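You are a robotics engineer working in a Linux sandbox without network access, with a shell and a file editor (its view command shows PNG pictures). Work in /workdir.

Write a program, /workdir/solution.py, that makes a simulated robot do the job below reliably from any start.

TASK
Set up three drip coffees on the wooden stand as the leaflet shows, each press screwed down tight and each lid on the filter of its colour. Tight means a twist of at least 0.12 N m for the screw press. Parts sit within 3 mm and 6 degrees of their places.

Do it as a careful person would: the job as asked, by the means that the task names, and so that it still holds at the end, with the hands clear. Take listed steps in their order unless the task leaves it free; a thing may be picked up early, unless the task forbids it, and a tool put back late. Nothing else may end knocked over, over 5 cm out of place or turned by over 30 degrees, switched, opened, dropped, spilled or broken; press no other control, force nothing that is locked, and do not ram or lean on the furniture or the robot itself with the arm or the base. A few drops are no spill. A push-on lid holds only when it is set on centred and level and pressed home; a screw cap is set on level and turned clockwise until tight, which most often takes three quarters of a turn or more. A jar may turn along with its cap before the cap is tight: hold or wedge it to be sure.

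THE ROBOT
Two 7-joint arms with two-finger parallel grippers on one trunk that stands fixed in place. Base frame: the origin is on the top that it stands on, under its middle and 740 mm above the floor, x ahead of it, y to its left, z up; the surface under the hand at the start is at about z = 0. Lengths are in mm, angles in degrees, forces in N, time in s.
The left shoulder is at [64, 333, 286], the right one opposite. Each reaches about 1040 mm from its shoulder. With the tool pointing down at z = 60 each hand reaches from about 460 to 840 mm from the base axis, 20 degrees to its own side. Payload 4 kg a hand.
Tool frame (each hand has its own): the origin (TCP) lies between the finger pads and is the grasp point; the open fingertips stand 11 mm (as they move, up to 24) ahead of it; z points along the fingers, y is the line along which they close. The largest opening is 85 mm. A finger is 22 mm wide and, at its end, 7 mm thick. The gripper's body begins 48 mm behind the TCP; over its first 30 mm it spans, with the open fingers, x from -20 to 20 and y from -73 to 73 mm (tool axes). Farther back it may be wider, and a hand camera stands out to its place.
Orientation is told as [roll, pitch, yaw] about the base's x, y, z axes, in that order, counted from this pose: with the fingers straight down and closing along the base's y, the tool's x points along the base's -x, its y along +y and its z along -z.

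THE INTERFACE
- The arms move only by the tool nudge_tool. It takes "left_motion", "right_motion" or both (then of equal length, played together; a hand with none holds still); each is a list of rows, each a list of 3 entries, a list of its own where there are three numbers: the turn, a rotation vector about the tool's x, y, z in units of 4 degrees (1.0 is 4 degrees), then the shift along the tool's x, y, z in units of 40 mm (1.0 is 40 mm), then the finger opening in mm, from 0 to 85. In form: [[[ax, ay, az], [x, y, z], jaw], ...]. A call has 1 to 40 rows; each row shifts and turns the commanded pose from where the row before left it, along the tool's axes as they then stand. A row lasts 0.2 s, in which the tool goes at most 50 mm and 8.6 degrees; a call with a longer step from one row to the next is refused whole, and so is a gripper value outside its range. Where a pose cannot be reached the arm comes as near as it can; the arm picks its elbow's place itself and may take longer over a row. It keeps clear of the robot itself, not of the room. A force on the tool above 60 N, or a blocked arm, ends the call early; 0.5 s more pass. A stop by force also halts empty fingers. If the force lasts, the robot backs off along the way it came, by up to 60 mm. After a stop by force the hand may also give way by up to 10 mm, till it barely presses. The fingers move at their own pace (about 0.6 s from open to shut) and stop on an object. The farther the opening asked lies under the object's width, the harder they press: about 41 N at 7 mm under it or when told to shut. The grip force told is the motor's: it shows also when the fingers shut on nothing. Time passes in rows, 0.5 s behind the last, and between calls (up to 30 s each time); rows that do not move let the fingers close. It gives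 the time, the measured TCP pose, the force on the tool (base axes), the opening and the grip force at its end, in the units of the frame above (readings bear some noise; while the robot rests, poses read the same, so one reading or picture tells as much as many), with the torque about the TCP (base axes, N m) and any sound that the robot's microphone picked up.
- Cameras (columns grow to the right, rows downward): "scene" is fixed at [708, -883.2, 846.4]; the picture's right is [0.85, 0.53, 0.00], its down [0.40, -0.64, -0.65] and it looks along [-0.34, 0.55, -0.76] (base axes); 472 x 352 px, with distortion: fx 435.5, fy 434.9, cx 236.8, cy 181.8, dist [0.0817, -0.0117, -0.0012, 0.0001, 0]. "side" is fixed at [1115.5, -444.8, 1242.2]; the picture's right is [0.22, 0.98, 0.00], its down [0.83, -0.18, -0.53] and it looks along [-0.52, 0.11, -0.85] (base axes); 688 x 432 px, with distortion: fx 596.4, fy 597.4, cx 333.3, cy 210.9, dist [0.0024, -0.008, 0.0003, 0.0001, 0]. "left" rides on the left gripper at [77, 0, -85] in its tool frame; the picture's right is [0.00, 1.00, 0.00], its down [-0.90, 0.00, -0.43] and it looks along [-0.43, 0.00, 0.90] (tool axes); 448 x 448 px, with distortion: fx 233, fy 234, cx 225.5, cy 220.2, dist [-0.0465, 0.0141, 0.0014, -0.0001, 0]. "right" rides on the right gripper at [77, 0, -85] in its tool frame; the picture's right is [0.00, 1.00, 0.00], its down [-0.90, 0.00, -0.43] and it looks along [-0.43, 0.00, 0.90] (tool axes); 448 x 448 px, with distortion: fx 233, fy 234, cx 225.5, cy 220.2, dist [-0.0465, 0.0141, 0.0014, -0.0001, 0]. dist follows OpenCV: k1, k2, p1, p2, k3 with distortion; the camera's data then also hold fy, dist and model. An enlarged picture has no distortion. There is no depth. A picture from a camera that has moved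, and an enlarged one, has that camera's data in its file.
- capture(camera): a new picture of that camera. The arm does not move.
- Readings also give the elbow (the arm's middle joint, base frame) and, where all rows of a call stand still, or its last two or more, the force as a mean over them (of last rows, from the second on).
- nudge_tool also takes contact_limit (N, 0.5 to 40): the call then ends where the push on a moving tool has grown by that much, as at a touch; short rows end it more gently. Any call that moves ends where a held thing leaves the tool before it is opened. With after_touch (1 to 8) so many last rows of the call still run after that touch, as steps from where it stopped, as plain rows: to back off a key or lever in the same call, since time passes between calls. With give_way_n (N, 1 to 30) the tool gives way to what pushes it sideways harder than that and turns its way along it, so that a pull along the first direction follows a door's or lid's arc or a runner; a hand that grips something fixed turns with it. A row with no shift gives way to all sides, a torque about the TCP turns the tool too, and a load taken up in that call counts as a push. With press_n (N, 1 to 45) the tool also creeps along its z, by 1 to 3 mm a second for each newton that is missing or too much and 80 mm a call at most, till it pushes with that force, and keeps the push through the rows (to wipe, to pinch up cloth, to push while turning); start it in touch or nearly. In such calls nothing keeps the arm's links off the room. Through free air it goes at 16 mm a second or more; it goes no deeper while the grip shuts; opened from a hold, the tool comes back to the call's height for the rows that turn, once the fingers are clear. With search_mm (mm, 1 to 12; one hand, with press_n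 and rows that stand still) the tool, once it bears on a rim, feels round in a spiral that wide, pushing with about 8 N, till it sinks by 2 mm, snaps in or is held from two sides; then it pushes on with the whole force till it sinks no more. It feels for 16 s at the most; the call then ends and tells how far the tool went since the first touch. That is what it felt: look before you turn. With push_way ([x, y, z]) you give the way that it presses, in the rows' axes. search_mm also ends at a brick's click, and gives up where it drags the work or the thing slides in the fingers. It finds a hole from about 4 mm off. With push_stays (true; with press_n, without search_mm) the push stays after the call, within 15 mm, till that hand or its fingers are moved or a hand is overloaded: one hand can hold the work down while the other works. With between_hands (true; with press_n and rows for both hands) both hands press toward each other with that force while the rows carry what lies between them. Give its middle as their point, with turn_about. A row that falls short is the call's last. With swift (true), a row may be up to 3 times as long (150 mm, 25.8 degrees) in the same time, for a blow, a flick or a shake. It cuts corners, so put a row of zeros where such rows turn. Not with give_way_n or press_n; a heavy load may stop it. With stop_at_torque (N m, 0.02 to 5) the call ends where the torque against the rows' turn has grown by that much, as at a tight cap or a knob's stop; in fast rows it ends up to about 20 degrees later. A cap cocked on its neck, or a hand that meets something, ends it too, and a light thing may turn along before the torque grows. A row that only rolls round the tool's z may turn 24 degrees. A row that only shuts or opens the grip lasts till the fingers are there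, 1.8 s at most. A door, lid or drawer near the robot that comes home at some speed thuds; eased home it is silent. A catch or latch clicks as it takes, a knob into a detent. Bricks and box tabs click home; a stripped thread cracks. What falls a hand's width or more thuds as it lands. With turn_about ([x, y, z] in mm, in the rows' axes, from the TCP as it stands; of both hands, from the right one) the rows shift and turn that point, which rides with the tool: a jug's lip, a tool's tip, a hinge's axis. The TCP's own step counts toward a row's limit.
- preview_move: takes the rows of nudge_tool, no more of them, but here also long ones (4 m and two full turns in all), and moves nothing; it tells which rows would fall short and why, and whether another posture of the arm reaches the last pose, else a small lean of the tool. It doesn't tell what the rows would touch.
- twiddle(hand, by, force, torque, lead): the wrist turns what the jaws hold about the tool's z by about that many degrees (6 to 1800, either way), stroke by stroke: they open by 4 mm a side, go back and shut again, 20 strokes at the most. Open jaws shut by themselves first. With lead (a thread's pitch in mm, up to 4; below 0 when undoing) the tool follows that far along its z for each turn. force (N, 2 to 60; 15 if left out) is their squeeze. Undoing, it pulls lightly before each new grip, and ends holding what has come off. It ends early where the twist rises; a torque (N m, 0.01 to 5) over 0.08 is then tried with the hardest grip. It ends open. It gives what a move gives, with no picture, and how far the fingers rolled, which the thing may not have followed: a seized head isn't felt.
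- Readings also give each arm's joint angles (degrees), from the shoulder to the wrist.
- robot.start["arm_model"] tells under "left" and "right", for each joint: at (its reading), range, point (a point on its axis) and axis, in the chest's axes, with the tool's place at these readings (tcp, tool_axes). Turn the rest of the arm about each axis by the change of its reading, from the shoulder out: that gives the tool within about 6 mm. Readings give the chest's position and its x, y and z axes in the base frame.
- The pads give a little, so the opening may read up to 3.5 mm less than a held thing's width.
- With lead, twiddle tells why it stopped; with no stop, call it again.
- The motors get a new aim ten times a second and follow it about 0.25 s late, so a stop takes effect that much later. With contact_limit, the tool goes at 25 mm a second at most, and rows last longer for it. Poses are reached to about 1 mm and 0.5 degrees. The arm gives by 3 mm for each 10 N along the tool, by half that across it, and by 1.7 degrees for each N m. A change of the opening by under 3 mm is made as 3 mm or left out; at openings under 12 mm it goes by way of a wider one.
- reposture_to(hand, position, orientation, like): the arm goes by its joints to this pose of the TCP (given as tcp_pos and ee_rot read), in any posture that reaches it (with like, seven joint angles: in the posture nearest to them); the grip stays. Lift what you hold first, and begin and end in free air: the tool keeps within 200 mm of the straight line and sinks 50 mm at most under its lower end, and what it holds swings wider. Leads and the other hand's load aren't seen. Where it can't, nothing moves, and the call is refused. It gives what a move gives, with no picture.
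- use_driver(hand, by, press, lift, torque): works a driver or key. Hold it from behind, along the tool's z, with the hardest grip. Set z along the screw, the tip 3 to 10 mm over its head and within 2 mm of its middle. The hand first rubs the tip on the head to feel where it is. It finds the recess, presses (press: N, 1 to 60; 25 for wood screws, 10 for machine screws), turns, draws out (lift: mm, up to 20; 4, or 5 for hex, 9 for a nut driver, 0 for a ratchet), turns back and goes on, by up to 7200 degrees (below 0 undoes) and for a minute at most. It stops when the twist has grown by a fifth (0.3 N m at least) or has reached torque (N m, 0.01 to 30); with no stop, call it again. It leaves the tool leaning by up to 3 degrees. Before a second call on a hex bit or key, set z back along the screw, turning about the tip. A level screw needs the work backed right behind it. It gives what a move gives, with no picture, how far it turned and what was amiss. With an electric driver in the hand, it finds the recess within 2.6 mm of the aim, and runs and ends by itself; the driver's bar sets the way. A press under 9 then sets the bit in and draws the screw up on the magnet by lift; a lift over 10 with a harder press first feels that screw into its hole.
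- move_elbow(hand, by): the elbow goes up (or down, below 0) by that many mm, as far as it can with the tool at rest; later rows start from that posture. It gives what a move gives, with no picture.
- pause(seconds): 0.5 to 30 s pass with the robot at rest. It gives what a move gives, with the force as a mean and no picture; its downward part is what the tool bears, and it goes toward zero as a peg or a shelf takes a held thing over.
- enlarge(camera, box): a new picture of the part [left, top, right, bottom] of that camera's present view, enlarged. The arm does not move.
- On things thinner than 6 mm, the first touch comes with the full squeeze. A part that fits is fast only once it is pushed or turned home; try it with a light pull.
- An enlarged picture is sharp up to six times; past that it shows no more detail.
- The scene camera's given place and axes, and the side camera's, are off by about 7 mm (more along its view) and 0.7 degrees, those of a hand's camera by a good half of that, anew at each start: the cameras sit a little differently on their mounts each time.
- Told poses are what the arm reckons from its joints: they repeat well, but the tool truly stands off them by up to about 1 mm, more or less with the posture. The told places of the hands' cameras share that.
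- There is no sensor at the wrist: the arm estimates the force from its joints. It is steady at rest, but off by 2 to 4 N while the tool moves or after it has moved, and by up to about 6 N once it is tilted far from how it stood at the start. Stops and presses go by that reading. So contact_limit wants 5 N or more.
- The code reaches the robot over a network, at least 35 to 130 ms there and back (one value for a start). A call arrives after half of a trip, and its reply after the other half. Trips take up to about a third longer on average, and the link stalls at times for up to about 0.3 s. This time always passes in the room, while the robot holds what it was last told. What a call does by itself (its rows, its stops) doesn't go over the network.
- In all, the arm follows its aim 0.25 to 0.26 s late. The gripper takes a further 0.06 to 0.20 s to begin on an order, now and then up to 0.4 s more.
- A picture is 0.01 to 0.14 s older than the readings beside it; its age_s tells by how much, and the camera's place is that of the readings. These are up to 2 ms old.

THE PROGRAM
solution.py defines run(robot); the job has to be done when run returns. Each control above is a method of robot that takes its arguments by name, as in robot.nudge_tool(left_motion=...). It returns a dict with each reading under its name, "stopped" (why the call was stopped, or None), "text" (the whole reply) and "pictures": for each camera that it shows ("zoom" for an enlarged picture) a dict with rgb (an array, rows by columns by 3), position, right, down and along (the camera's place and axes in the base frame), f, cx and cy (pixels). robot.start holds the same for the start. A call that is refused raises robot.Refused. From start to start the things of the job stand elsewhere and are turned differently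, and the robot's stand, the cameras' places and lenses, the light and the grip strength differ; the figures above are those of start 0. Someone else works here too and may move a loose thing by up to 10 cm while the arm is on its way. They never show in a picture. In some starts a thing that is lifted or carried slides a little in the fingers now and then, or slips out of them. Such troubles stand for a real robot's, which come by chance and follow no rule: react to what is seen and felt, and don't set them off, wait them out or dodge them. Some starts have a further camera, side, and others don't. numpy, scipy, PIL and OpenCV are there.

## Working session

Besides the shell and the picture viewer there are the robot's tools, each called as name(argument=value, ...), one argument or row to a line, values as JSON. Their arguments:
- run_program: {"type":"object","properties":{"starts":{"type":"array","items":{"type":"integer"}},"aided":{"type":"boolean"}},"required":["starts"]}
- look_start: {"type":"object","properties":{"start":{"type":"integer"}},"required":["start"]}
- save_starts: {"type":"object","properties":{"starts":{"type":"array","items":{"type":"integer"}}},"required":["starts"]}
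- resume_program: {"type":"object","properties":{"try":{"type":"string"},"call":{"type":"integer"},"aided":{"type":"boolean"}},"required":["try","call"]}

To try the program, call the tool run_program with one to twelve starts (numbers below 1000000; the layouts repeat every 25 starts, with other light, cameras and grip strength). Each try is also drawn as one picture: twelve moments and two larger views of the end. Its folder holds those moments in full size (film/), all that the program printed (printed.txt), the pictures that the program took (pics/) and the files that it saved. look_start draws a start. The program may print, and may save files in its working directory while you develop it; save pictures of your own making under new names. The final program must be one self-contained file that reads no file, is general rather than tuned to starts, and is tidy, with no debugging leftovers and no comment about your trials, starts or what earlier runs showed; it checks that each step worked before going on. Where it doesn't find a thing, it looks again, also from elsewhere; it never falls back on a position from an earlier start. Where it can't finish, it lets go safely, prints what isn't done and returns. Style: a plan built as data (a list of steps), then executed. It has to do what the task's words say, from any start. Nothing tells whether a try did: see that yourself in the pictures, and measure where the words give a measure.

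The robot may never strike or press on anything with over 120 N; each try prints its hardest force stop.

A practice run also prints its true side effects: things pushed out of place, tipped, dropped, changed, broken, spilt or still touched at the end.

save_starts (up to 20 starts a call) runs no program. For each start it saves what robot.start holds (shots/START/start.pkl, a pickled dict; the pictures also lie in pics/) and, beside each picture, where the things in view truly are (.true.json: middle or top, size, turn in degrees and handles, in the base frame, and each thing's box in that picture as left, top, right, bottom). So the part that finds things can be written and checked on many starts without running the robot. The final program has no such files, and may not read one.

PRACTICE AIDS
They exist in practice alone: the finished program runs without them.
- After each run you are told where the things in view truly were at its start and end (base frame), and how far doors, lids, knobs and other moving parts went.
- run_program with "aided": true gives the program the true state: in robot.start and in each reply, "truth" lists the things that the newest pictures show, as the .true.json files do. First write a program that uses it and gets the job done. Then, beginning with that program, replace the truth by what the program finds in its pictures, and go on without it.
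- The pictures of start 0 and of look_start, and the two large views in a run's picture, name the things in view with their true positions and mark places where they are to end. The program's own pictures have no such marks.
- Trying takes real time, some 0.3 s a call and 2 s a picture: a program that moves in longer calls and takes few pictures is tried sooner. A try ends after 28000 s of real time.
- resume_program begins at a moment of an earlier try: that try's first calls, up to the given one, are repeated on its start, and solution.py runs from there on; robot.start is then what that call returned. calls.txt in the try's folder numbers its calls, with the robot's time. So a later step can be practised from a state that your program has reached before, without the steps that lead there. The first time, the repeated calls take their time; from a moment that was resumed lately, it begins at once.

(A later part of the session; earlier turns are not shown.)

```bash
cd /workdir && sed -n 1,470p src/p4_job.py
```

```text
# ------------------------------------------------------------------ the room

class Room:
    """What is known of the things on the table."""

    def __init__(self):
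        self.stand = self.leaflet = self.wall = None
        self.things = []
        self.spots = []     # where parts have been seen, so surely over the table

    def distances(self, points, spare=()):
        """How far some points are from all but the spared things."""
        solids = np.reshape([solid for thing in self.things if thing not in spare for solid in thing.solids], (-1, 5))
        local, radii, halves = points[:, None] - solids[:, :3], solids[:, 3], solids[:, 4] / 2
        outside = np.maximum([norm(local[..., :2], axis=2) - radii, abs(local[..., 2] - halves) - halves], 0)
        gaps = [norm(outside, axis=0).min(axis=1, initial=np.inf)]
        if self.stand is not None:
            gaps.append(norm(np.maximum(abs(apply(inv(self.stand), points)) - [*STAND_HALF, STAND_TOP], 0), axis=1))
        if self.leaflet is not None:
            x, y, z = apply(inv(self.leaflet), points).T
            before = (z * LEAFLET_RUN - y * LEAFLET_TOP) / np.hypot(LEAFLET_RUN, LEAFLET_TOP)
            margin = 2 if any(thing.fallen for thing in spare) else 10      # a fallen part may lie right against it
            gaps += [np.max([abs(x) - LEAFLET_HALF, z - LEAFLET_TOP, before], axis=0) - margin, self.wall - y]
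        return np.min(gaps, axis=0)

    def clearance(self, balls, spare=()):
        """The least gap between some balls and the table or all but the spared things."""
        return (np.minimum(self.distances(balls[:, :3], spare), balls[:, 2]) - balls[:, 3]).min()

    def is_taken(self, pose):
        """Whether the stand, the leaflet or a known thing is at this place of the table."""
        if self.stand is not None and np.all(abs((inv(self.stand) @ pose)[:2, 3]) < STAND_HALF):
            return True
        if self.leaflet is not None:
            x, y = (inv(self.leaflet) @ pose)[:2, 3]
            if y > LEAFLET_DEPTH or y > 0 and abs(x) < LEAFLET_HALF:
                return True
        return any(apart(thing.pose, pose) < 35 for thing in self.things)

    def bodies(self, *spare):
        return [thing.body for thing in self.things if thing not in spare]

    def around(self, thing):
        """A thing with all that is under, in and on it."""
        return [near for near in self.things if apart(near.pose, thing.pose) < 20]

    def loose(self, kind, colour):
        return [thing for thing in self.things if (thing.kind, thing.colour, thing.placed) == (kind, colour, False)]

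    def add(self, thing):
        if thing.colour:
            self.things = [old for old in self.things if old not in self.loose(thing.kind, thing.colour)]
        self.things.append(thing)
        self.spots.append(thing.pose[:3, 3] * [1, 1, 0])


def gap_between(balls, others):
    return (norm(balls[:, None, :3] - others[:, :3], axis=2) - balls[:, 3:] - others[:, 3]).min()


# ------------------------------------------------------------------ grips and seats

@dataclass(frozen=True)
class Grip:
    """A grip from above."""
    width: float
    opening: float      # on the way to and from the part
    height: float       # at which the fingers cross the part's axis
    bite: float         # how far the fingertips reach past that
    turns: tuple        # of the hand, from the part's x axis

    def fits(self, width):
        return abs(width - self.width) < 3.5

    @property
    def shut(self):
        """The opening that gives the full force, yet does not bat at a part that falls out."""
        return self.width - 10 if self.width > 25 else 0

    def reach(self, lean):
        """The bite of leaning fingers, whose corners go no lower than upright ones."""
        return (self.bite - 11 * np.sin(lean)) / np.cos(lean)

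    def hold(self, pitch):
        """The tool's pose in the frame of the part, before any turn."""
        ahead = self.reach(np.radians(abs(pitch))) - tip_ahead(self.width)
        return tool_pose((0, 0, self.height), 0, pitch) @ frame((0, 0, ahead))


@dataclass(frozen=True)
class SideGrip(Grip):
    """A grip across a part that has fallen over."""
    pitches: tuple      # of the fingers, from the part's axis
    overhung: bool = False      # the fingers have to come along their own line

    def fits(self, width):
        return -3.5 < width - self.width < 16       # a filter's ear may lie under a finger

    def reach(self, lean):
        return self.bite


ANY_TURN = tuple(range(0, 360, 15))
GRIPS = {
    "glass": [Grip(65.3, OPEN, 80.0, 26.0, ANY_TURN)],
    "filter": [Grip(59.6, OPEN, 47.0, 21.0, tuple(turn for turn in ANY_TURN if abs(wrap(turn, 180)) <= 30))],
    "press": [Grip(6.8, 20.0, 39.5, 7.5, (0, 180)), Grip(21.8, 30.0, 39.5, 7.5, (90, 270))],
    "lid": [Grip(15.6, 36.0, 28.5, 6.5, ANY_TURN)],
}
FROM_ABOVE = (0, 12, -12, 180, 168, 192)
SIDE_GRIPS = {
    "glass": [SideGrip(62.5, 78.0, 55.0, 14.0, FROM_ABOVE, range(35, 116, 10))],
    "filter": [SideGrip(58.5, OPEN, 25.0, 10.0, FROM_ABOVE, range(45, 76, 10)),
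               SideGrip(58.5, OPEN, 31.0, 10.0, FROM_ABOVE, range(85, 106, 10)),
               SideGrip(56.0, 63.0, 2.0, 4.0, ANY_TURN[::3], (180,))],
    "press": [SideGrip(51.0, 65.0, 1.5, 11.0, FROM_ABOVE, range(55, 146, 10)),
              SideGrip(11.6, 32.0, 18.0, 5.0, FROM_ABOVE, (80, 88), True)],
    "lid": [SideGrip(63.5, 77.0, 7.0, 10.0, FROM_ABOVE, range(75, 166, 10))],
}
SETTLING_TILTS = {"glass": (0, 10), "filter": (0, 15, 30), "press": (25, 40), "lid": (25, 40)}
PITCHES = (0, 8, -8, 15, -15, 22, 29)
HOVER = 45.0


@dataclass(frozen=True)
class Seat:
    below: str          # what a part goes on or into
    height: float       # of the part's foot over the table
    depth: float        # of the part's foot under the mouth that takes it


SEATS = {"glass": Seat("stand", 10.2, 11.8), "filter": Seat("glass", 89.0, 6.0),
         "press": Seat("filter", 116.0, 33.0), "lid": Seat("filter", 143.0, 6.0)}
THREAD_TURNS, THREAD_LENGTH = 6, 6.6
FAINT_PUSH, LIGHT_PUSH, FIRM_PUSH, HARDEST_PUSH = 5.0, 10.0, 35.0, 44.0
TIGHT = 0.12


@dataclass
class Load:
    """A part in the fingers, or one that is to be taken."""
    thing: Thing
    grip: Grip
    hold: np.ndarray    # the tool in the frame of the part
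    turn: float         # of the hand, from the part's x axis
    troubles: int = 0

    @property
    def grasp(self):
        return self.thing.pose @ frame(yaw=self.turn) @ self.hold

    @property
    def slack(self):
        """How far an upright part can slide down before it leaves the fingers."""
        tips = apply(self.hold, (0, 0, tip_ahead(self.grip.width)))
        return 0.0 if self.thing.fallen else max(KINDS[self.thing.kind].height - tips[2], 0.0)

    @property
    def hover(self):
        """The height over its seat at which the part is clear, however far it has slid."""
        return SEATS[self.thing.kind].depth + max(self.slack + 12, 24)

    @property
    def balls(self):
        shape = KINDS[self.thing.kind]
        heights = np.linspace(min(22 - self.slack, 10), shape.height - 10, 4)
        rims = np.vstack([ring(shape.radius - 10, height, count=12)[:, :3] for height in heights])
        return moved_balls(inv(self.hold), np.c_[rims, np.full(len(rims), 12.0)])


# ------------------------------------------------------------------ the job

VIEWPOINTS = (      # hand, bearing, radius, height, twist, pitch
    ("left", -45, 300, 360, 0, 15), ("left", -62, 470, 340, 0, 10), ("right", 30, 380, 340, 0, 10),
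    ("right", -15, 470, 340, 0, 15), ("right", 15, 560, 340, 0, 18), ("right", -35, 300, 360, 0, 15),
    ("left", -28, 470, 340, 0, 10), ("right", 70, 330, 340, 0, 0), ("left", -85, 330, 340, 0, 0),
    ("left", -20, 600, 340, 0, 10), ("right", -40, 520, 340, 0, 5), ("right", 0, 660, 300, 0, 10),
    ("right", 45, 560, 340, 0, 10), ("right", 0, 280, 300, 0, -10), ("left", -45, 280, 300, 0, -10))

LOOKING_TURNS = (0, 45, -45, 90, -90)
WAY_HEIGHTS = (0, 130, 165, 200, 240, 290, 340, 400, 470)
WAY_PULLS = (0, 120, -120, 240)
NO_WAY = -np.inf


class Job:
    def __init__(self, robot):
        readings = dict(robot.start)
        self.arms = {name: Arm(robot, name, readings) for name in ("right", "left")}
        self.room = Room()
        self.colours = None
        self.stacks = [{} for _ in HOLLOWS]
        self.first_views = [arm.view(arm.lens) for arm in self.arms.values()]
        self.looked_at, self.grasps = [], []    # what was tried before, so that the next try differs

    # getting about

    def other(self, arm):
        return next(one for one in self.arms.values() if one is not arm)

    def gap(self, arm, pose, spare=(), opening=OPEN, load=None, beside=None, strain=1.0):
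        """How clear the arm is at a pose, with the other arm at rest or beside it; NO_WAY if out of reach."""
        if arm.posture(pose)[2] > strain + 0.005:
            return NO_WAY
        other = self.other(arm)
        hand = moved_balls(pose, np.vstack([hand_balls(opening), load.balls]) if load else hand_balls(opening))
        balls = np.vstack([hand, arm.links(pose)])
        robot = np.vstack([MAST, other.balls(other.rests[0] if beside is None else beside)])
        to_robot = min(gap_between(balls, robot), gap_between(hand, arm.column()))
        return min(self.room.clearance(balls, spare), to_robot - 10)

    def gap_now(self, arm, pose):
        opening = arm.load.grip.width if arm.load else arm.jaw
        return self.gap(arm, pose, (), opening, arm.load, self.other(arm).pose, max(1.0, arm.posture(arm.pose)[2]))

    def find_way(self, arm, goal):
        """The first way to a pose that is clear, or None."""
        start = arm.pose
        ways = [line(start, goal)] if apart(start, goal) < 200 and norm(turn_between(start, goal)) < 45 else []
        lowest = 340 if self.room.leaflet is None else 0 if arm.load else 130
        ways += [arm.sweep(goal, height, pull) for height in WAY_HEIGHTS if height >= lowest for pull in WAY_PULLS]
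        at_ends = max(min(self.gap_now(arm, start), self.gap_now(arm, goal)) - 3, -10)
        for need, path in itertools.product(sorted({min(at_ends, gap) for gap in (20, 12, 4)}, reverse=True), ways):
            if all(self.gap_now(arm, pose) >= need for pose in path) and arm.can_follow(path):
                return path
        return None

    def travel(self, arm, *goals):
        """Takes an arm to the first of these poses that a clear way leads to."""
        arm.lift_elbow(min(self.room.distances(arm.shoulder[None] + UPPER_ARM * UP)[0] / 4, 120))
        path = next(filter(None, (self.find_way(arm, goal) for goal in goals)), None)
        if path is None:
            raise Trouble(f"the {arm.name} arm finds no clear way")
        arm.move(*path)

    def park(self, arm):
        if norm(arm.pose[:3, 3] - arm.rests[0][:3, 3]) > 10:
            self.travel(arm, *arm.rests)

    def visit(self, arm, poses):
        """Takes an arm to the first of these poses that is clear, with the other arm out of the way."""
        self.park(self.other(arm))
        poses = sorted(poses, key=lambda pose: -min(self.gap_now(arm, pose), 12))
        self.travel(arm, *(pose for pose in poses[:4] if self.gap_now(arm, pose) > 3))

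    def hover_over(self, arm, place, twist=0):
        self.visit(arm, (arm.over(place + rise * UP, twist + turn) for rise in (0, 50) for turn in LOOKING_TURNS))

    def camera_over(self, place, twist=0):
        """Takes the camera of a hand that has room straight over the TCP's level at a place; gives that arm."""
        options = [(arm, arm.over(place, twist + turn) @ frame((-arm.mount[0, 3], 0, 0)))
                   for turn in LOOKING_TURNS for arm in self.arms.values()]
        arm, pose = max(options, key=lambda option: min(self.gap(*option), 20))
        arm.jaw = OPEN
        self.visit(arm, [pose])
        return arm

    # looking

    def missing(self):
        """The kinds and colours of the parts whose place is not known."""
        things = self.room.things + [arm.load.thing for arm in self.arms.values() if arm.load]
        names = [(thing.kind, thing.colour) for thing in things]
        coloured = [(kind, colour) for kind in KINDS if kind not in PALE_KINDS for colour in COLOURS]
        return ([(kind, "") for kind in PALE_KINDS if names.count((kind, "")) < len(HOLLOWS)]
                + [name for name in coloured if name not in names])

    def look_round(self, arm, view):
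        """Notes new things in a whole picture, and forgets those that have left."""
        for thing in [thing for thing in self.room.things if not thing.placed]:
            points = apply(thing.pose, ring(18, KINDS[thing.kind].rings[0][1], count=24)[:, :3])
            if view.shows(points).all() and view.look_up("table", points).mean() > 0.85:
                self.room.things.remove(thing)
        for spot in spot_things(view):
            if not self.room.is_taken(spot.pose) and view.shows(spot.pose[:3, 3]):
                thing = identify(arm.zoom(hull(*spot.body, 14)), spot)
                if thing and not self.room.is_taken(thing.pose):
                    self.room.add(thing)
                    arm.spotted.append((thing, view.pose))

    def measure(self, arm, thing, reach, slack=STANDING, depth=4):
        """A thing's pose from an enlarged picture; it has to be within reach of where it is expected."""
        view = arm.zoom(hull(*thing.body, reach + 4))
        hiders = [body for body in self.room.bodies(thing) if apart(body[0], thing.pose) > 20]
        if arm.load:
            hiders.append((arm.pose @ inv(arm.load.hold), KINDS[arm.load.thing.kind].radius + 3, 30))
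        if thing.astray_on_stand:
            pose = find_seated(view, thing.kind, thing.pose)
        else:
            steps = span(reach, 1)
            pose = find_part(view, thing.kind, grid_of_poses(thing.pose, steps, steps, span(depth, 2)), slack, hiders)
        if pose is None:
            raise Missing(f"the {thing} is not where it was", thing)
        return view, pose

    def tour(self, *places):
        """Yields arms with whole pictures, from over these places and then from all round the table."""
        for place, twist in itertools.product(places, (70, -70)):
            with suppress(Trouble):
                arm = self.camera_over(place * [1, 1, 0] + 280 * UP, twist)
                yield arm, arm.look()
        for name, *values in VIEWPOINTS:
            arm = self.arms[name]
            arm.jaw = OPEN
            with suppress(Trouble):
                self.visit(arm, [arm.from_polar(*values)])
                yield arm, arm.look()

    def survey(self):
        """Looks over the table till the stand, the leaflet and all parts are known."""
        room, views = self.room, list(self.first_views)
        for arm, view in self.tour():
            views.append(view)
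            if room.stand is None and len(views) > 3:
                pose, agreement = find_stand(views)
                room.stand = pose if agreement > 0.62 else None
            if self.colours is None:
                self.read_leaflet(views)
            self.look_round(arm, view)
            if room.stand is not None and self.colours and not self.missing():
                return
        if room.stand is None or self.colours is None:
            raise Trouble("the stand or the leaflet is not to be seen")

    def search(self, *places):
        """Looks for the parts that have gone astray, standing or fallen, first near these places."""
        examined = []
        for count, (arm, view) in enumerate(self.tour(*places)):
            self.look_round(arm, view)
            for kind, colour in self.missing():
                for patch in spot_patches(view, kind, colour):
                    point = apply(patch, [(0, 0, LIES[kind][0].middle)])
                    known = self.room.is_taken(patch) or any(behind(view, point, *body) for body in self.room.bodies())
                    new = all(apart(patch, old) > 30 for old in examined)
                    if new and not known and (kind, colour) in self.missing():
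                        examined.append(patch)
                        with suppress(Trouble):
                            self.examine(kind, colour, patch)
            if count == 1:
                self.search_stand()
            if not self.missing():
                return

    def examine(self, kind, colour, place):
        """Looks from straight above whether a part lies on its side near a place."""
        arm = self.camera_over(place[:3, 3] + 170 * UP)
        pose = find_fallen(arm.zoom(hull(place, 85, 40)), kind, colour, place)
        if pose is None:
            self.look_round(arm, arm.look())
        else:
            self.room.add(Thing(kind, colour, pose))

    def search_stand(self):
        """Looks whether a lost part has landed in one of the places on the stand."""
        for (kind, colour), (slot, stack) in itertools.product(self.missing(), enumerate(self.stacks)):
            if kind not in stack and SEATS[kind].below in ("stand", *stack) and (kind, colour) in self.missing():
                thing = Thing(kind, colour, self.seat_of(kind, slot))
                with suppress(Trouble):
                    arm = self.camera_over(thing.pose[:3, 3] + (KINDS[kind].height + 100) * UP)
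                    thing.pose = self.measure(arm, thing, 6)[1]
                    self.room.add(thing)

    def read_leaflet(self, views):
        leaflet = find_leaflet(views)
        if leaflet is None:
            return
        self.colours, self.room.leaflet = read_colour_order(views, leaflet), leaflet
        shoulders = apply(inv(leaflet), [arm.shoulder for arm in self.arms.values()])
        self.room.wall = max(LEAFLET_DEPTH + 10, shoulders[:, 1].max() + 90)
        for arm in self.arms.values():
            first, *farther = map(arm.resting, REST_BEARINGS[arm.name])
            clear = itertools.takewhile(lambda pose: self.room.clearance(arm.balls(pose)[8:]) > 25, farther)
            arm.rests = [first, *clear][::-1]

    def calibrate(self, name):
        """Finds how a hand camera sits on its mount, from views of one part from several sides."""
        arm = self.arms[name]

        def poses_over(thing):
            top = thing.pose[:3, 3] + (KINDS[thing.kind].height + 50) * UP
            poses = [arm.over(top, -100), arm.over(top + 110 * UP), arm.over(top + 40 * UP) @ frame((-85, 0, 0)),
                     arm.over(top), arm.over(top, 100)]
            clear = ([shifted(pose, rise * UP) for rise in (0, 30, 60)] for pose in poses)
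            return [next((pose for pose in column if self.gap(arm, pose) > 15), None) for column in clear]

        things = [thing for thing in self.room.things if thing.colour and not thing.placed]
        things.sort(key=lambda thing: (self.looked_at.count(str(thing)), thing.kind != "filter",
                                       abs(norm((thing.pose[:3, 3] - arm.shoulder)[:2]) - 400)))
        thing = next((thing for thing in things if all(pose is not None for pose in poses_over(thing))), None)
        if thing is None:
            raise Trouble(f"the {name} camera has no part to look at")
        self.looked_at.append(str(thing))
        sightings = []
        for pose in poses_over(thing):
            self.visit(arm, [pose])
            view, seen = self.measure(arm, thing, 26, np.array([20, 20, 10, 1.5, 1.5, 0.01]), 14)
            seen = seen @ frame(yaw=yaw_of(thing.pose) - yaw_of(seen))
            edges = visible_edges(view, KINDS[thing.kind].edges, seen, [(seen, *KINDS[thing.kind].core)])
            sightings.append((view, find_edges(view, edges, seen, 0.6)))
        correction, left_over = solve_mounting(sightings, thing.pose)
        if left_over > 0.45:
            raise Trouble(f"the {name} camera's views do not agree")
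        arm.mount = arm.mount @ correction
        for thing, camera in arm.spotted:
            thing.pose = level(camera @ correction @ inv(camera) @ thing.pose, 0)

    def measure_stand(self):
        """Measures the stand from above; what stands on it has moved with it."""
        room, views = self.room, []
        placed = [thing for thing in room.things if thing.placed]
        arm = self.arms["left" if self.arms["right"].load else "right"]
        for height in (240, 320, 380):
            self.hover_over(arm, room.stand[:3, 3] + height * UP)
            views.append(arm.look())
            fits = []
            for guess in (room.stand, same_way(find_stand(views)[0], room.stand)):
                carried = [(guess @ inv(room.stand) @ thing.pose, *thing.body[1:]) for thing in placed]
                fits.append(fit_stand(views[-1], guess, carried + room.bodies(*placed)))
            pose, agreement = max(fits, key=lambda fit: fit[1])
            if agreement > 0.45:
                for thing in placed:
                    thing.pose = pose @ inv(room.stand) @ thing.pose
                room.stand = pose
                return
        raise Trouble("the stand is not where it was")

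    def find_front(self):
        """Turns the stand's frame so that the label lies on the side of -y."""
        self.measure_stand()
        for turn in (0, 180):
            stand = same_way(self.room.stand, self.room.leaflet) @ frame(yaw=turn)
            if self.shows_label(self.arms["right"], stand):
                self.room.stand = stand
                return
        raise Trouble("the stand's label is not to be seen")

    def shows_label(self, arm, stand):
        x, z = np.meshgrid(span(45, 1.5), span(5, 2.5) + STAND_TOP / 2)
        face = apply(stand, np.c_[x.ravel(), np.full(x.size, -STAND_HALF[1] - 1), z.ravel()])
        poses = (stand @ tool_pose((along, -STAND_HALF[1] - out, 200), 90 + turn)
                 for turn in (0, 40, -40, 80, -80) for out in (60, 90) for along in (0, 60, -60))
        poses = [pose for pose in poses if self.gap(arm, pose) > 15]
        for pose in poses[::len(poses) // 3 + 1]:
            self.visit(arm, [pose])
            view = arm.zoom(face)
            shown = view.shows(face) & ~np.any([behind(view, face, *body) for body in self.room.bodies()], axis=0)
            if shown.mean() > 0.4:
                return view.look_up("pale", face[shown]).mean() > 0.35
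        return False

    # moving parts

    def seat_of(self, kind, slot):
        below = self.stacks[slot].get(SEATS[kind].below)
        return level(below.pose if below else self.room.stand @ frame((HOLLOWS[slot], 0, 0)), SEATS[kind].height)

    def ease(self, arm, pose, load, spare, rise):
        """How well a hand gets down to a grasp and up again; NO_WAY if it does not."""
        strain = arm.posture(pose)[2]
        if strain > 1 or tilt_of(pose @ FINGERS_DOWN) > 75:
            return NO_WAY
        poses = pose, shifted(pose, rise * UP), arm.raised(pose, 120)
        gap = min(self.gap(arm, there, spare, load.grip.opening) for there in poses)
        return min(gap, 25) - 40 * strain ** 3 - abs(arm.polar(pose)[3]) / 20 if gap > 3 else NO_WAY

    def best_delivery(self, arm, load, slot):
        """The ease and the yaw of the best way to set a part in its place."""
        kind = load.thing.kind
        seat, spare = self.seat_of(kind, slot)[:3, 3], [load.thing, *self.stacks[slot].values()]
```

```bash
cd /workdir && sed -n 470,940p src/p4_job.py
```

```text
        seat, spare = self.seat_of(kind, slot)[:3, 3], [load.thing, *self.stacks[slot].values()]
        return max((self.ease(arm, frame(seat, yaw) @ load.hold, load, spare, load.hover), yaw) for yaw in ANY_TURN)

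    def tried_before(self, arm, grasp):
        """The cost of a grasp that is like earlier ones which came to nothing."""
        return sum(8 + 20 * (norm(turn_between(old, grasp)) < 40) for hand, old in self.grasps
                   if hand is arm and apart(old, grasp) < 20)

    def choose(self, things, slot):
        """The best hand, part and grasp for a place on the stand."""
        options = []
        for pitch in PITCHES:
            for arm, grip in itertools.product(self.arms.values(), GRIPS[things[0].kind]):
                hold = grip.hold(pitch)
                delivery, _ = self.best_delivery(arm, Load(things[0], grip, hold, 0), slot)
                for thing, turn in itertools.product(things, grip.turns):
                    load = Load(thing, grip, hold, turn)
                    ease = delivery + self.ease(arm, load.grasp, load, self.room.around(thing), HOVER)
                    if ease > NO_WAY:
                        cost = 1.5 * abs(pitch) + 8 * (arm.name == "left") + 15 * GRIPS[thing.kind].index(grip)
                        cost += self.tried_before(arm, load.grasp) - 99 * thing.astray_on_stand
                        options.append((ease - cost, arm, load))
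            if options and max(option[0] for option in options) > 30 - 1.5 * abs(pitch):
                break
        if not options:
            raise Trouble(f"no hand gets at the {things[0]}")
        _, arm, load = max(options, key=lambda option: option[0])
        self.grasps.append((arm, load.grasp))
        return arm, load

    def take(self, arm, load):
        """Looks at a part from ever closer, grips it and lifts it."""
        thing = load.thing
        arm.jaw = OPEN
        self.visit(arm, [arm.raised(load.grasp, rise) for rise in (120, 170, 80)])
        self.look_round(arm, arm.look())
        for reach, opening in ((12, OPEN), (4, load.grip.opening)):
            pose = same_way(self.measure(arm, thing, reach)[1], thing.pose)
            thing.pose = level(pose, thing.pose[2, 3]) if tilt_of(pose) < 3 else pose
            blocked = self.ease(arm, load.grasp, load, self.room.around(thing), HOVER) == NO_WAY
            if blocked or thing not in self.room.things:
                raise Trouble(f"the {thing} needs another grasp")
            arm.jaw = opening
            self.travel(arm, shifted(load.grasp, HOVER * UP))
        self.lift(arm, load)

    def lift(self, arm, load):
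        """Sinks to a grasp from above it, grips the part and lifts it."""
        thing = load.thing
        if arm.feel(load.grasp, 5):
            raise Missing(f"the fingers met something on their way to the {thing}", thing)
        if not load.grip.fits(arm.set_jaw(load.grip.shut)):
            arm.set_jaw(load.grip.opening)
            raise Missing(f"the fingers did not get the {thing}", thing)
        self.room.things.remove(thing)
        arm.load = load
        arm.move(shifted(arm.aim, HOVER * UP))

    def free_places(self, thing):
        """Roomy places for a fallen part, near its own; they lie between those where parts have been."""
        here, spots = thing.body[0][:3, 3], np.array(self.room.spots)
        places, free = np.vstack([here, *(spots[:, None] + spots) / 2]), []
        room = np.minimum(self.room.distances(places, [thing]), norm(places, axis=1) - 80)
        for k in (0, *np.argsort(norm(places - here, axis=1) / 15 - np.minimum(room, 110))):
            if room[k] > 55 and all(norm(places[k] - place) > 70 for place in free):
                free.append(places[k])
        return free[:9]

    def landings(self, thing):
        """Yields merits and poses for a fallen part: on its foot or, less good, lying where it is easy to take."""
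        kind = thing.kind
        lie, grip = LIES[kind][0], SIDE_GRIPS[kind][0]
        again = Load(thing, grip, grip.hold(45 - lie.tilt), 0)
        for place, yaw in itertools.product(self.free_places(thing), range(0, 360, 30)):
            for tilt in SETTLING_TILTS[kind]:
                yield -tilt / 5, frame(place + 28 * np.sin(np.radians(tilt)) * UP, yaw, tilt)
            grasp = frame(place, yaw) @ lying(kind, lie.tilt, lie.middle) @ again.hold
            ease = max(self.ease(arm, grasp, again, [thing], HOVER) for arm in self.arms.values())
            if ease > NO_WAY:
                yield ease - 60, frame(place, yaw) @ lying(kind, min(tilt_of(thing.pose), lie.tilt + 25), lie.middle)

    def side_grasps(self, arm, thing):
        """Yields the merits and loads of the grasps by which a hand gets at a fallen part."""
        for grip in SIDE_GRIPS[thing.kind]:
            for turn, pitch in itertools.product(grip.turns, grip.pitches):
                half = frame(yaw=180 * round(turn / 180))
                load = Load(thing, grip, half @ grip.hold(-pitch * half[0, 0]), wrap(turn, 180))
                ease = self.ease(arm, load.grasp, load, [thing], HOVER)
                if ease > NO_WAY:
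                    yield ease - abs(load.turn) / 2 - 30 * grip.overhung - self.tried_before(arm, load.grasp), load

    def choose_side_grasp(self, thing):
        """The best hand and grasp for a fallen part, and the hand's poses for setting it down, the best first."""
        landings, options = list(self.landings(thing)), []
        for arm in self.arms.values():
            for (taking, load), (merit, pose) in itertools.product(self.side_grasps(arm, thing), landings):
                end = pose @ load.hold
                ease = self.ease(arm, shifted(end, 12 * UP), load, [thing], HOVER)
                if ease > NO_WAY:
                    way = apart(load.grasp, end) / 30 + norm(turn_between(load.grasp, end)) / 8
                    options.append((taking + merit + ease - way, arm, load, end))
        if not options:
            raise Trouble(f"no hand gets at the fallen {thing}")
        options.sort(key=lambda option: -option[0])
        _, arm, load, _ = options[0]
        self.grasps.append((arm, load.grasp))
        return arm, load, [option[3] for option in options if option[2] is load]

    def stand_up(self, thing):
        """Takes a fallen part across its axis, turns it in the air and sets it on its foot."""
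        arm, load, ends = self.choose_side_grasp(thing)
        arm.jaw = load.grip.opening
        back = -load.grasp[:3, 2] if load.grip.overhung else UP
        self.visit(arm, [shifted(load.grasp, (HOVER + rise) * back) for rise in (20, 50, 80)])
        self.lift(arm, load)
        self.travel(arm, *(shifted(pose, 35 * UP) for pose in ends[:8]))
        arm.feel(shifted(arm.aim, -43 * UP), 3)
        pose = arm.pose @ inv(load.hold)
        thing.pose = pose if tilt_of(pose) > 60 else level(pose, 0)
        self.let_go(arm)
        if thing.fallen:
            raise Missing(f"the {thing} had to be laid down elsewhere first", thing)

    def measure_load(self, arm):
        """Looks at how the part sits in the fingers; gives its pose."""
        load, kind = arm.load, arm.load.thing.kind
        pose = arm.pose @ inv(load.hold)
        view = arm.zoom(hull(shifted(pose, -load.slack * UP), KINDS[kind].radius, KINDS[kind].height + load.slack, 10))
        pose = find_held(view, kind, pose, load.turn, load.slack)
        if pose is None:
            raise Trouble(f"the {load.thing} does not show in the fingers")
        load.hold = inv(pose) @ arm.pose
        return pose

    def measure_seat(self, arm, slot, yaw):
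        """Looks past the held part at what it is to go on."""
        load, kind = arm.load, arm.load.thing.kind
        seat = self.seat_of(kind, slot)
        mouth = seat[:3, 3] + (SEATS[kind].depth + load.hold[2, 3]) * UP
        self.visit(arm, (tool_pose(mouth + rise * UP, yaw + turn) @ frame((-88, 0, 0))
                         for turn in (0, 30, -30, 60, -60, 90, -90)[load.troubles:] for rise in (25, 60, 100)))
        below = self.stacks[slot].get(SEATS[kind].below)
        if below:
            below.pose = level(self.measure(arm, below, 10)[1], below.pose[2, 3])
            return self.seat_of(kind, slot)
        hollow = level(seat, 0)
        view = arm.zoom(hull(hollow, HOLLOW_RADIUS, STAND_TOP, 12))
        hiders = [*self.room.bodies(), (arm.pose @ inv(load.hold), *load.thing.body[1:])]
        edges = visible_edges(view, ring(HOLLOW_RADIUS, STAND_TOP), hollow, hiders)
        rough = best_match(view, edges, grid_of_poses(hollow, span(6, 0.5), span(6, 0.5)), 0.5)
        hollow, agreement = fit_edges(view, edges, rough, RESTING)
        if agreement < 0.4:
            raise Missing("the hollow is not where it was", None)
        return level(hollow, SEATS[kind].height)

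    def let_go(self, arm):
        """Opens the fingers and lifts the hand clear."""
        load, arm.load = arm.load, None
        self.room.things.append(load.thing)
        arm.set_jaw(load.grip.opening)
        arm.move(shifted(arm.aim, HOVER * UP))
        arm.set_jaw(OPEN)

    def deliver(self, arm, slot):
        load, thing = arm.load, arm.load.thing
        ease, yaw = self.best_delivery(arm, load, slot)
        if ease == NO_WAY:
            raise Trouble(f"the {thing} cannot be brought to its place")
        seat = frame(self.measure_seat(arm, slot, yaw)[:3, 3], yaw)
        self.travel(arm, shifted(seat @ load.hold, load.hover * UP))
        self.measure_load(arm)
        arm.settle(shifted(seat @ load.hold, (SEATS[thing.kind].depth + 6) * UP))
        arm.feel(shifted(seat @ load.hold, -0.8 * UP), 2)
        lowest = seat[2, 3] + 1.8
        if (arm.pose @ inv(load.hold))[2, 3] > lowest and self.measure_load(arm)[2, 3] > lowest:
            raise Trouble(f"the {thing} caught on its way in")
        thing.pose = level(arm.pose @ inv(load.hold), seat[2, 3])
        self.let_go(arm)
        self.check_seated(arm, thing, seat)
        thing.placed = True
        self.stacks[slot][thing.kind] = thing
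        self.grasps.clear()

    def check_seated(self, arm, thing, seat):
        """Looks at a part that has been set down, from up to three sides."""
        for twist in (70, -70, None):
            pose = find_seated(arm.zoom(hull(*thing.body, 10)), thing.kind, thing.pose)
            if pose is not None and abs(pose[2, 3] - seat[2, 3]) < 2.0 and tilt_of(pose) < 3.5:
                thing.pose = level(pose, seat[2, 3])
                return
            if twist:
                self.hover_over(arm, seat[:3, 3] + (KINDS[thing.kind].height + 80) * UP, twist)
        if pose is None:
            raise Missing(f"the {thing} is not where it was set down", thing)
        thing.pose = pose
        raise Trouble(f"the {thing} does not sit right")

    def measure_press(self, view, pose):
        pose = find_press(view, pose, 8)
        if pose is None:
            raise Trouble("the press does not show in its filter")
        return pose

    def set_in_place(self, kind, slot):
        """Brings a part to its place on the stand."""
        colour = "" if kind in PALE_KINDS else self.colours[slot]
        arm = next((arm for arm in self.arms.values() if arm.load), None)
        if arm is None or (arm.load.thing.kind, arm.load.thing.colour) != (kind, colour):
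            self.put_back()
            things = self.room.loose(kind, colour)
            if not things:
                raise Trouble(f"no loose {kind} is to be seen")
            if all(thing.fallen for thing in things):
                self.stand_up(things[0])
            arm, load = self.choose([thing for thing in things if not thing.fallen], slot)
            self.take(arm, load)
        self.deliver(arm, slot)

    def screw_down(self, slot):
        """Screws a press down, makes sure of its twist, and leaves the filter's ears along the stand."""
        press, cup = self.stacks[slot]["press"], self.stacks[slot]["filter"]
        top = cup.pose[:3, 3] + 80 * UP
        arm = max(self.arms.values(), key=lambda arm: 10 * (arm.name == "right") + min(
            25, *(self.gap(arm, arm.over(top, twist), self.room.around(cup), 20) for twist in range(-90, 91, 30))))
        self.look_into(arm, cup, press)
        driver = Driver(arm, press, cup)
        self.travel(arm, shifted(driver.grasp(), HOVER * UP))
        try:
            driver.run_down()
            twist = driver.tighten()
            driver.align(yaw_of(self.room.stand))
            driver.centre()
        finally:
            driver.let_go()
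        self.look_into(arm, cup, press)
        if press.pose[2, 3] > SEATS["press"].height - THREAD_LENGTH + 2:
            raise Trouble("the press is not down")
        if abs(wrap(yaw_of(cup.pose) - yaw_of(self.room.stand), 180)) > 4:
            raise Trouble("the filter's ears are not in line")
        print(f"Press {slot + 1} is tight, with a twist of {twist:.2f} N m.")

    def look_into(self, arm, cup, press):
        """Measures a filter and the press in it from above."""
        arm.jaw = OPEN
        self.hover_over(arm, cup.pose[:3, 3] + 140 * UP)
        view, pose = self.measure(arm, cup, 10)
        cup.pose = level(pose, cup.pose[2, 3])
        press.pose = self.measure_press(view, level(pose, press.pose[2, 3]))

    def clear_hands(self):
        for arm in self.arms.values():
            self.park(arm)

    # after trouble

    def recover(self, trouble):
        """Gets the hands up and clear, and brings what is known up to date."""
        places = []
        for arm in self.arms.values():
            lost = arm.load and not arm.load.grip.fits(arm.set_jaw(arm.jaw))
            if lost:
                arm.set_jaw(arm.load.grip.opening)
                arm.load = None
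                places.append(arm.pose[:3, 3])
            if lost or self.gap_now(arm, arm.pose) < 15:
                arm.move(arm.raised(arm.pose, 60))
            if arm.load:
                arm.load.troubles += 1
                if arm.load.troubles > 2 or arm.load.thing.fallen:
                    self.put_back()
        if isinstance(trouble, Missing):
            thing = trouble.args[1]
            if thing is None or thing.placed:
                self.measure_stand()
            else:
                self.room.things = [known for known in self.room.things if known is not thing]
                places.append(thing.pose[:3, 3])
        if self.colours and self.missing() and not any(arm.load for arm in self.arms.values()):
            self.search(*places)

    def put_back(self):
        """Sets down what a hand still holds where it came from."""
        for arm in self.arms.values():
            if arm.load:
                self.park(self.other(arm))
                self.travel(arm, shifted(arm.load.grasp, HOVER * UP))
                arm.feel(shifted(arm.load.grasp, -2 * UP), 3)
                self.let_go(arm)


class Driver:
    """Turns a press by its tab, stroke by stroke.

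    The push on the press holds the filter down on its glass. At the thread's end the filter
    slides round with the press, so the push sets the twist and the thread cannot strip.
    """
    GRIP = GRIPS["press"][0]

    def __init__(self, arm, press, cup):
        self.arm, self.press, self.cup = arm, press, cup
        self.last_yaw = yaw_of(arm.over(cup.pose[:3, 3], -90) @ FINGERS_DOWN)
        self.axis, self.push, self.gripped = cup.pose[:3, 3], 0.0, False

    def stroke_left(self):
        """How far the tab can be turned till the stroke's end."""
        return (yaw_of(self.press.pose) - self.last_yaw - 5) % 180 + 5

    def room_to_turn(self, tool):
        """How far the hand can turn from a pose till the stroke's end."""
        return wrap(yaw_of(tool @ FINGERS_DOWN) - self.last_yaw - 90) + 90

    def grasp(self):
        place = (*self.cup.pose[:2, 3], max(self.press.pose[2, 3], SEATS["press"].height - THREAD_LENGTH))
        return frame(place, self.last_yaw + self.stroke_left()) @ self.GRIP.hold(0)

    def take_hold(self):
        arm, grasp = self.arm, self.grasp()
        above = shifted(grasp, 20 * UP)
        swing = self.room_to_turn(grasp) - self.room_to_turn(arm.aim)
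        arm.jaw = self.GRIP.opening
        turned = arm.aim @ frame(yaw=-swing)
        rows = [[[0, 0, -swing / 36], [0, 0, 0], arm.jaw]] * 9 if abs(swing) > 5 else []
        arm.aim = turned if rows else arm.aim
        if arm.play(rows + arm.rows([above]), above) or arm.feel(grasp, 5):
            raise Trouble("the fingers met something on their way to the tab")
        arm.idle_twists.append(arm.twist)
        self.gripped = True
        if not self.GRIP.fits(arm.set_jaw(0)):
            raise Trouble("the fingers did not get the tab")

    def let_go(self):
        if not self.gripped:
            return
        arm = self.arm
        self.ramp(min(self.push, LIGHT_PUSH))
        slack = [[0, 0, 0], [0, 0, -GIVE * self.push / 40], 0]
        self.push, self.gripped, arm.jaw = 0.0, False, self.GRIP.opening
        arm.aim, above = arm.pose, shifted(arm.pose, 20 * UP)
        arm.play([slack, STILL + [arm.jaw]] + arm.rows([above]), above)
        arm.idle_twists.append(arm.twist)

    def bear(self, angle, push):
        """Turns clockwise under a push and steers back to the filter's axis; gives the twist felt."""
        arm, count = self.arm, int(abs(angle) / 12) + 1
        aside = arm.pose[:3, :3].T @ ((self.axis - arm.pose[:3, 3]) * [1, 1, 0]) * [1, 1, 0]
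        rows = [[[0, 0, 0], list(aside / 40), 0]] + [STILL + [0]] * (3 if push != self.push else 0)
        self.push = push
        stopped = arm.play(rows + [[[0, 0, angle / count / 4], [0, 0, 0], 0]] * count, arm.pose, press_n=push)
        self.press.pose = arm.pose @ inv(self.GRIP.hold(0))
        if stopped:
            raise Trouble(f"the turn was stopped: {stopped}")
        return arm.twist

    def ramp(self, push):
        """Changes the push bit by bit, since the arm sways with it."""
        for step in np.linspace(self.push, push, int(np.ceil(abs(push - self.push) / 9)) + 1)[1:]:
            self.bear(0, float(step))

    def turn(self, angle, push):
        """Turns by any angle, taking new holds as needed; gives the twist felt at the end."""
        while True:
            room = self.room_to_turn(self.arm.pose)
            if not self.gripped or room < min(angle, 5):
                self.let_go()
                self.take_hold()
                continue
            if abs(push - self.push) > LIGHT_PUSH:
                self.ramp(push)
            part = min(angle, room + 2, 90)
            twist, angle = self.bear(part, push), angle - part
            if angle <= 0:
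                return twist

    def see_filter(self):
        """The filter's pose, with its x axis along the ears."""
        poses = grid_of_poses(self.cup.pose, span(5, 1), span(5, 1))
        pose = find_part(self.arm.zoom(hull(*self.cup.body, 6)), "filter", poses, STANDING)
        if pose is None:
            raise Trouble("the filter does not show round the fingers")
        return pose

    def run_down(self):
        """Turns under a light push till the filter turns along."""
        left = self.press.pose[2, 3] - SEATS["press"].height + THREAD_LENGTH
        self.turn(10 + 90 * max(int(4 * THREAD_TURNS * left / THREAD_LENGTH), 0), LIGHT_PUSH)
        after = yaw_of(self.see_filter())
        for _ in range(16):
            self.turn(90, LIGHT_PUSH)
            before, after = after, yaw_of(self.see_filter())
            if abs(wrap(before - after, 180)) > 45:
                return
        raise Trouble("the press does not take its thread")

    def tighten(self):
        """Turns on under a firm push; gives the twist, as the mean of many readings since one is too rough."""
        for push in (FIRM_PUSH, HARDEST_PUSH, HARDEST_PUSH):
            self.turn(30, push)
            twist = np.mean([self.turn(7, push) for _ in range(16)]) - np.mean(self.arm.idle_twists[-30:])
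            if twist > TIGHT + 0.04:
                break
        if twist < TIGHT:
            raise Trouble(f"the press takes a twist of only {twist:.2f} N m")
        return twist

    def align(self, yaw):
        """Turns press and filter on together till the ears point this way; the push keeps the glass steady."""
        for _ in range(5):
            off = (yaw_of(self.see_filter()) - yaw + 2) % 180 - 2
            if off < 2:
                return
            self.turn(off - 6 * (off > 20), FIRM_PUSH)
        raise Trouble("the filter's ears do not come into line")

    def centre(self):
        """Eases the push and slides the filter back to where it stood."""
        self.ramp(FAINT_PUSH)
        for _ in range(4):
            self.bear(0, FAINT_PUSH)
            off = (self.cup.pose - self.see_filter())[:3, 3]
            if norm(off[:2]) < 0.7:
                return
            self.axis = self.arm.pose[:3, 3] + np.clip(off, -1.5, 1.5)


# ------------------------------------------------------------------ the plan

SLOTS = range(len(HOLLOWS))
PLAN = (        # words, the coffee that it belongs to, action, its arguments
    [("look over the table", None, Job.survey, ())]
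    + [(f"calibrate the {name} camera", None, Job.calibrate, (name,)) for name in ("left", "right")]
    + [("find the stand's front", None, Job.find_front, ())]
    + [(f"set {kind} {slot + 1} in place", slot, Job.set_in_place, (kind, slot))
       for kind in ("glass", "filter") for slot in SLOTS]
    + [step for slot in SLOTS for step in ((f"set press {slot + 1} in place", slot, Job.set_in_place, ("press", slot)),
                                           (f"screw press {slot + 1} tight", slot, Job.screw_down, (slot,)))]
    + [(f"set lid {slot + 1} in place", slot, Job.set_in_place, ("lid", slot)) for slot in SLOTS])
TRIES = 10


def attempt(robot, action, *arguments):
    """Runs an action; gives the trouble that ended it, or None."""
    try:
        action(*arguments)
    except (Trouble, robot.Refused, ValueError) as trouble:     # the last from a fit that has nothing to go by
        return trouble
    return None


def run(robot):
    job, undone, spoilt = Job(robot), [], set()
    for words, slot, action, arguments in PLAN:
        if spoilt & {None, slot}:
            undone.append(words)
            continue
        for _ in range(TRIES):
            trouble = attempt(robot, action, job, *arguments)
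            if trouble is None:
                break
            print(f"{words}: {trouble.args[0]}")
            attempt(robot, job.recover, trouble)
        else:
            attempt(robot, job.put_back)
            undone.append(words)
            spoilt.add(slot)
    attempt(robot, job.put_back)
    attempt(robot, job.clear_hands)
    print("Not done: " + "; ".join(undone) if undone else "All three coffees are set up.")
```

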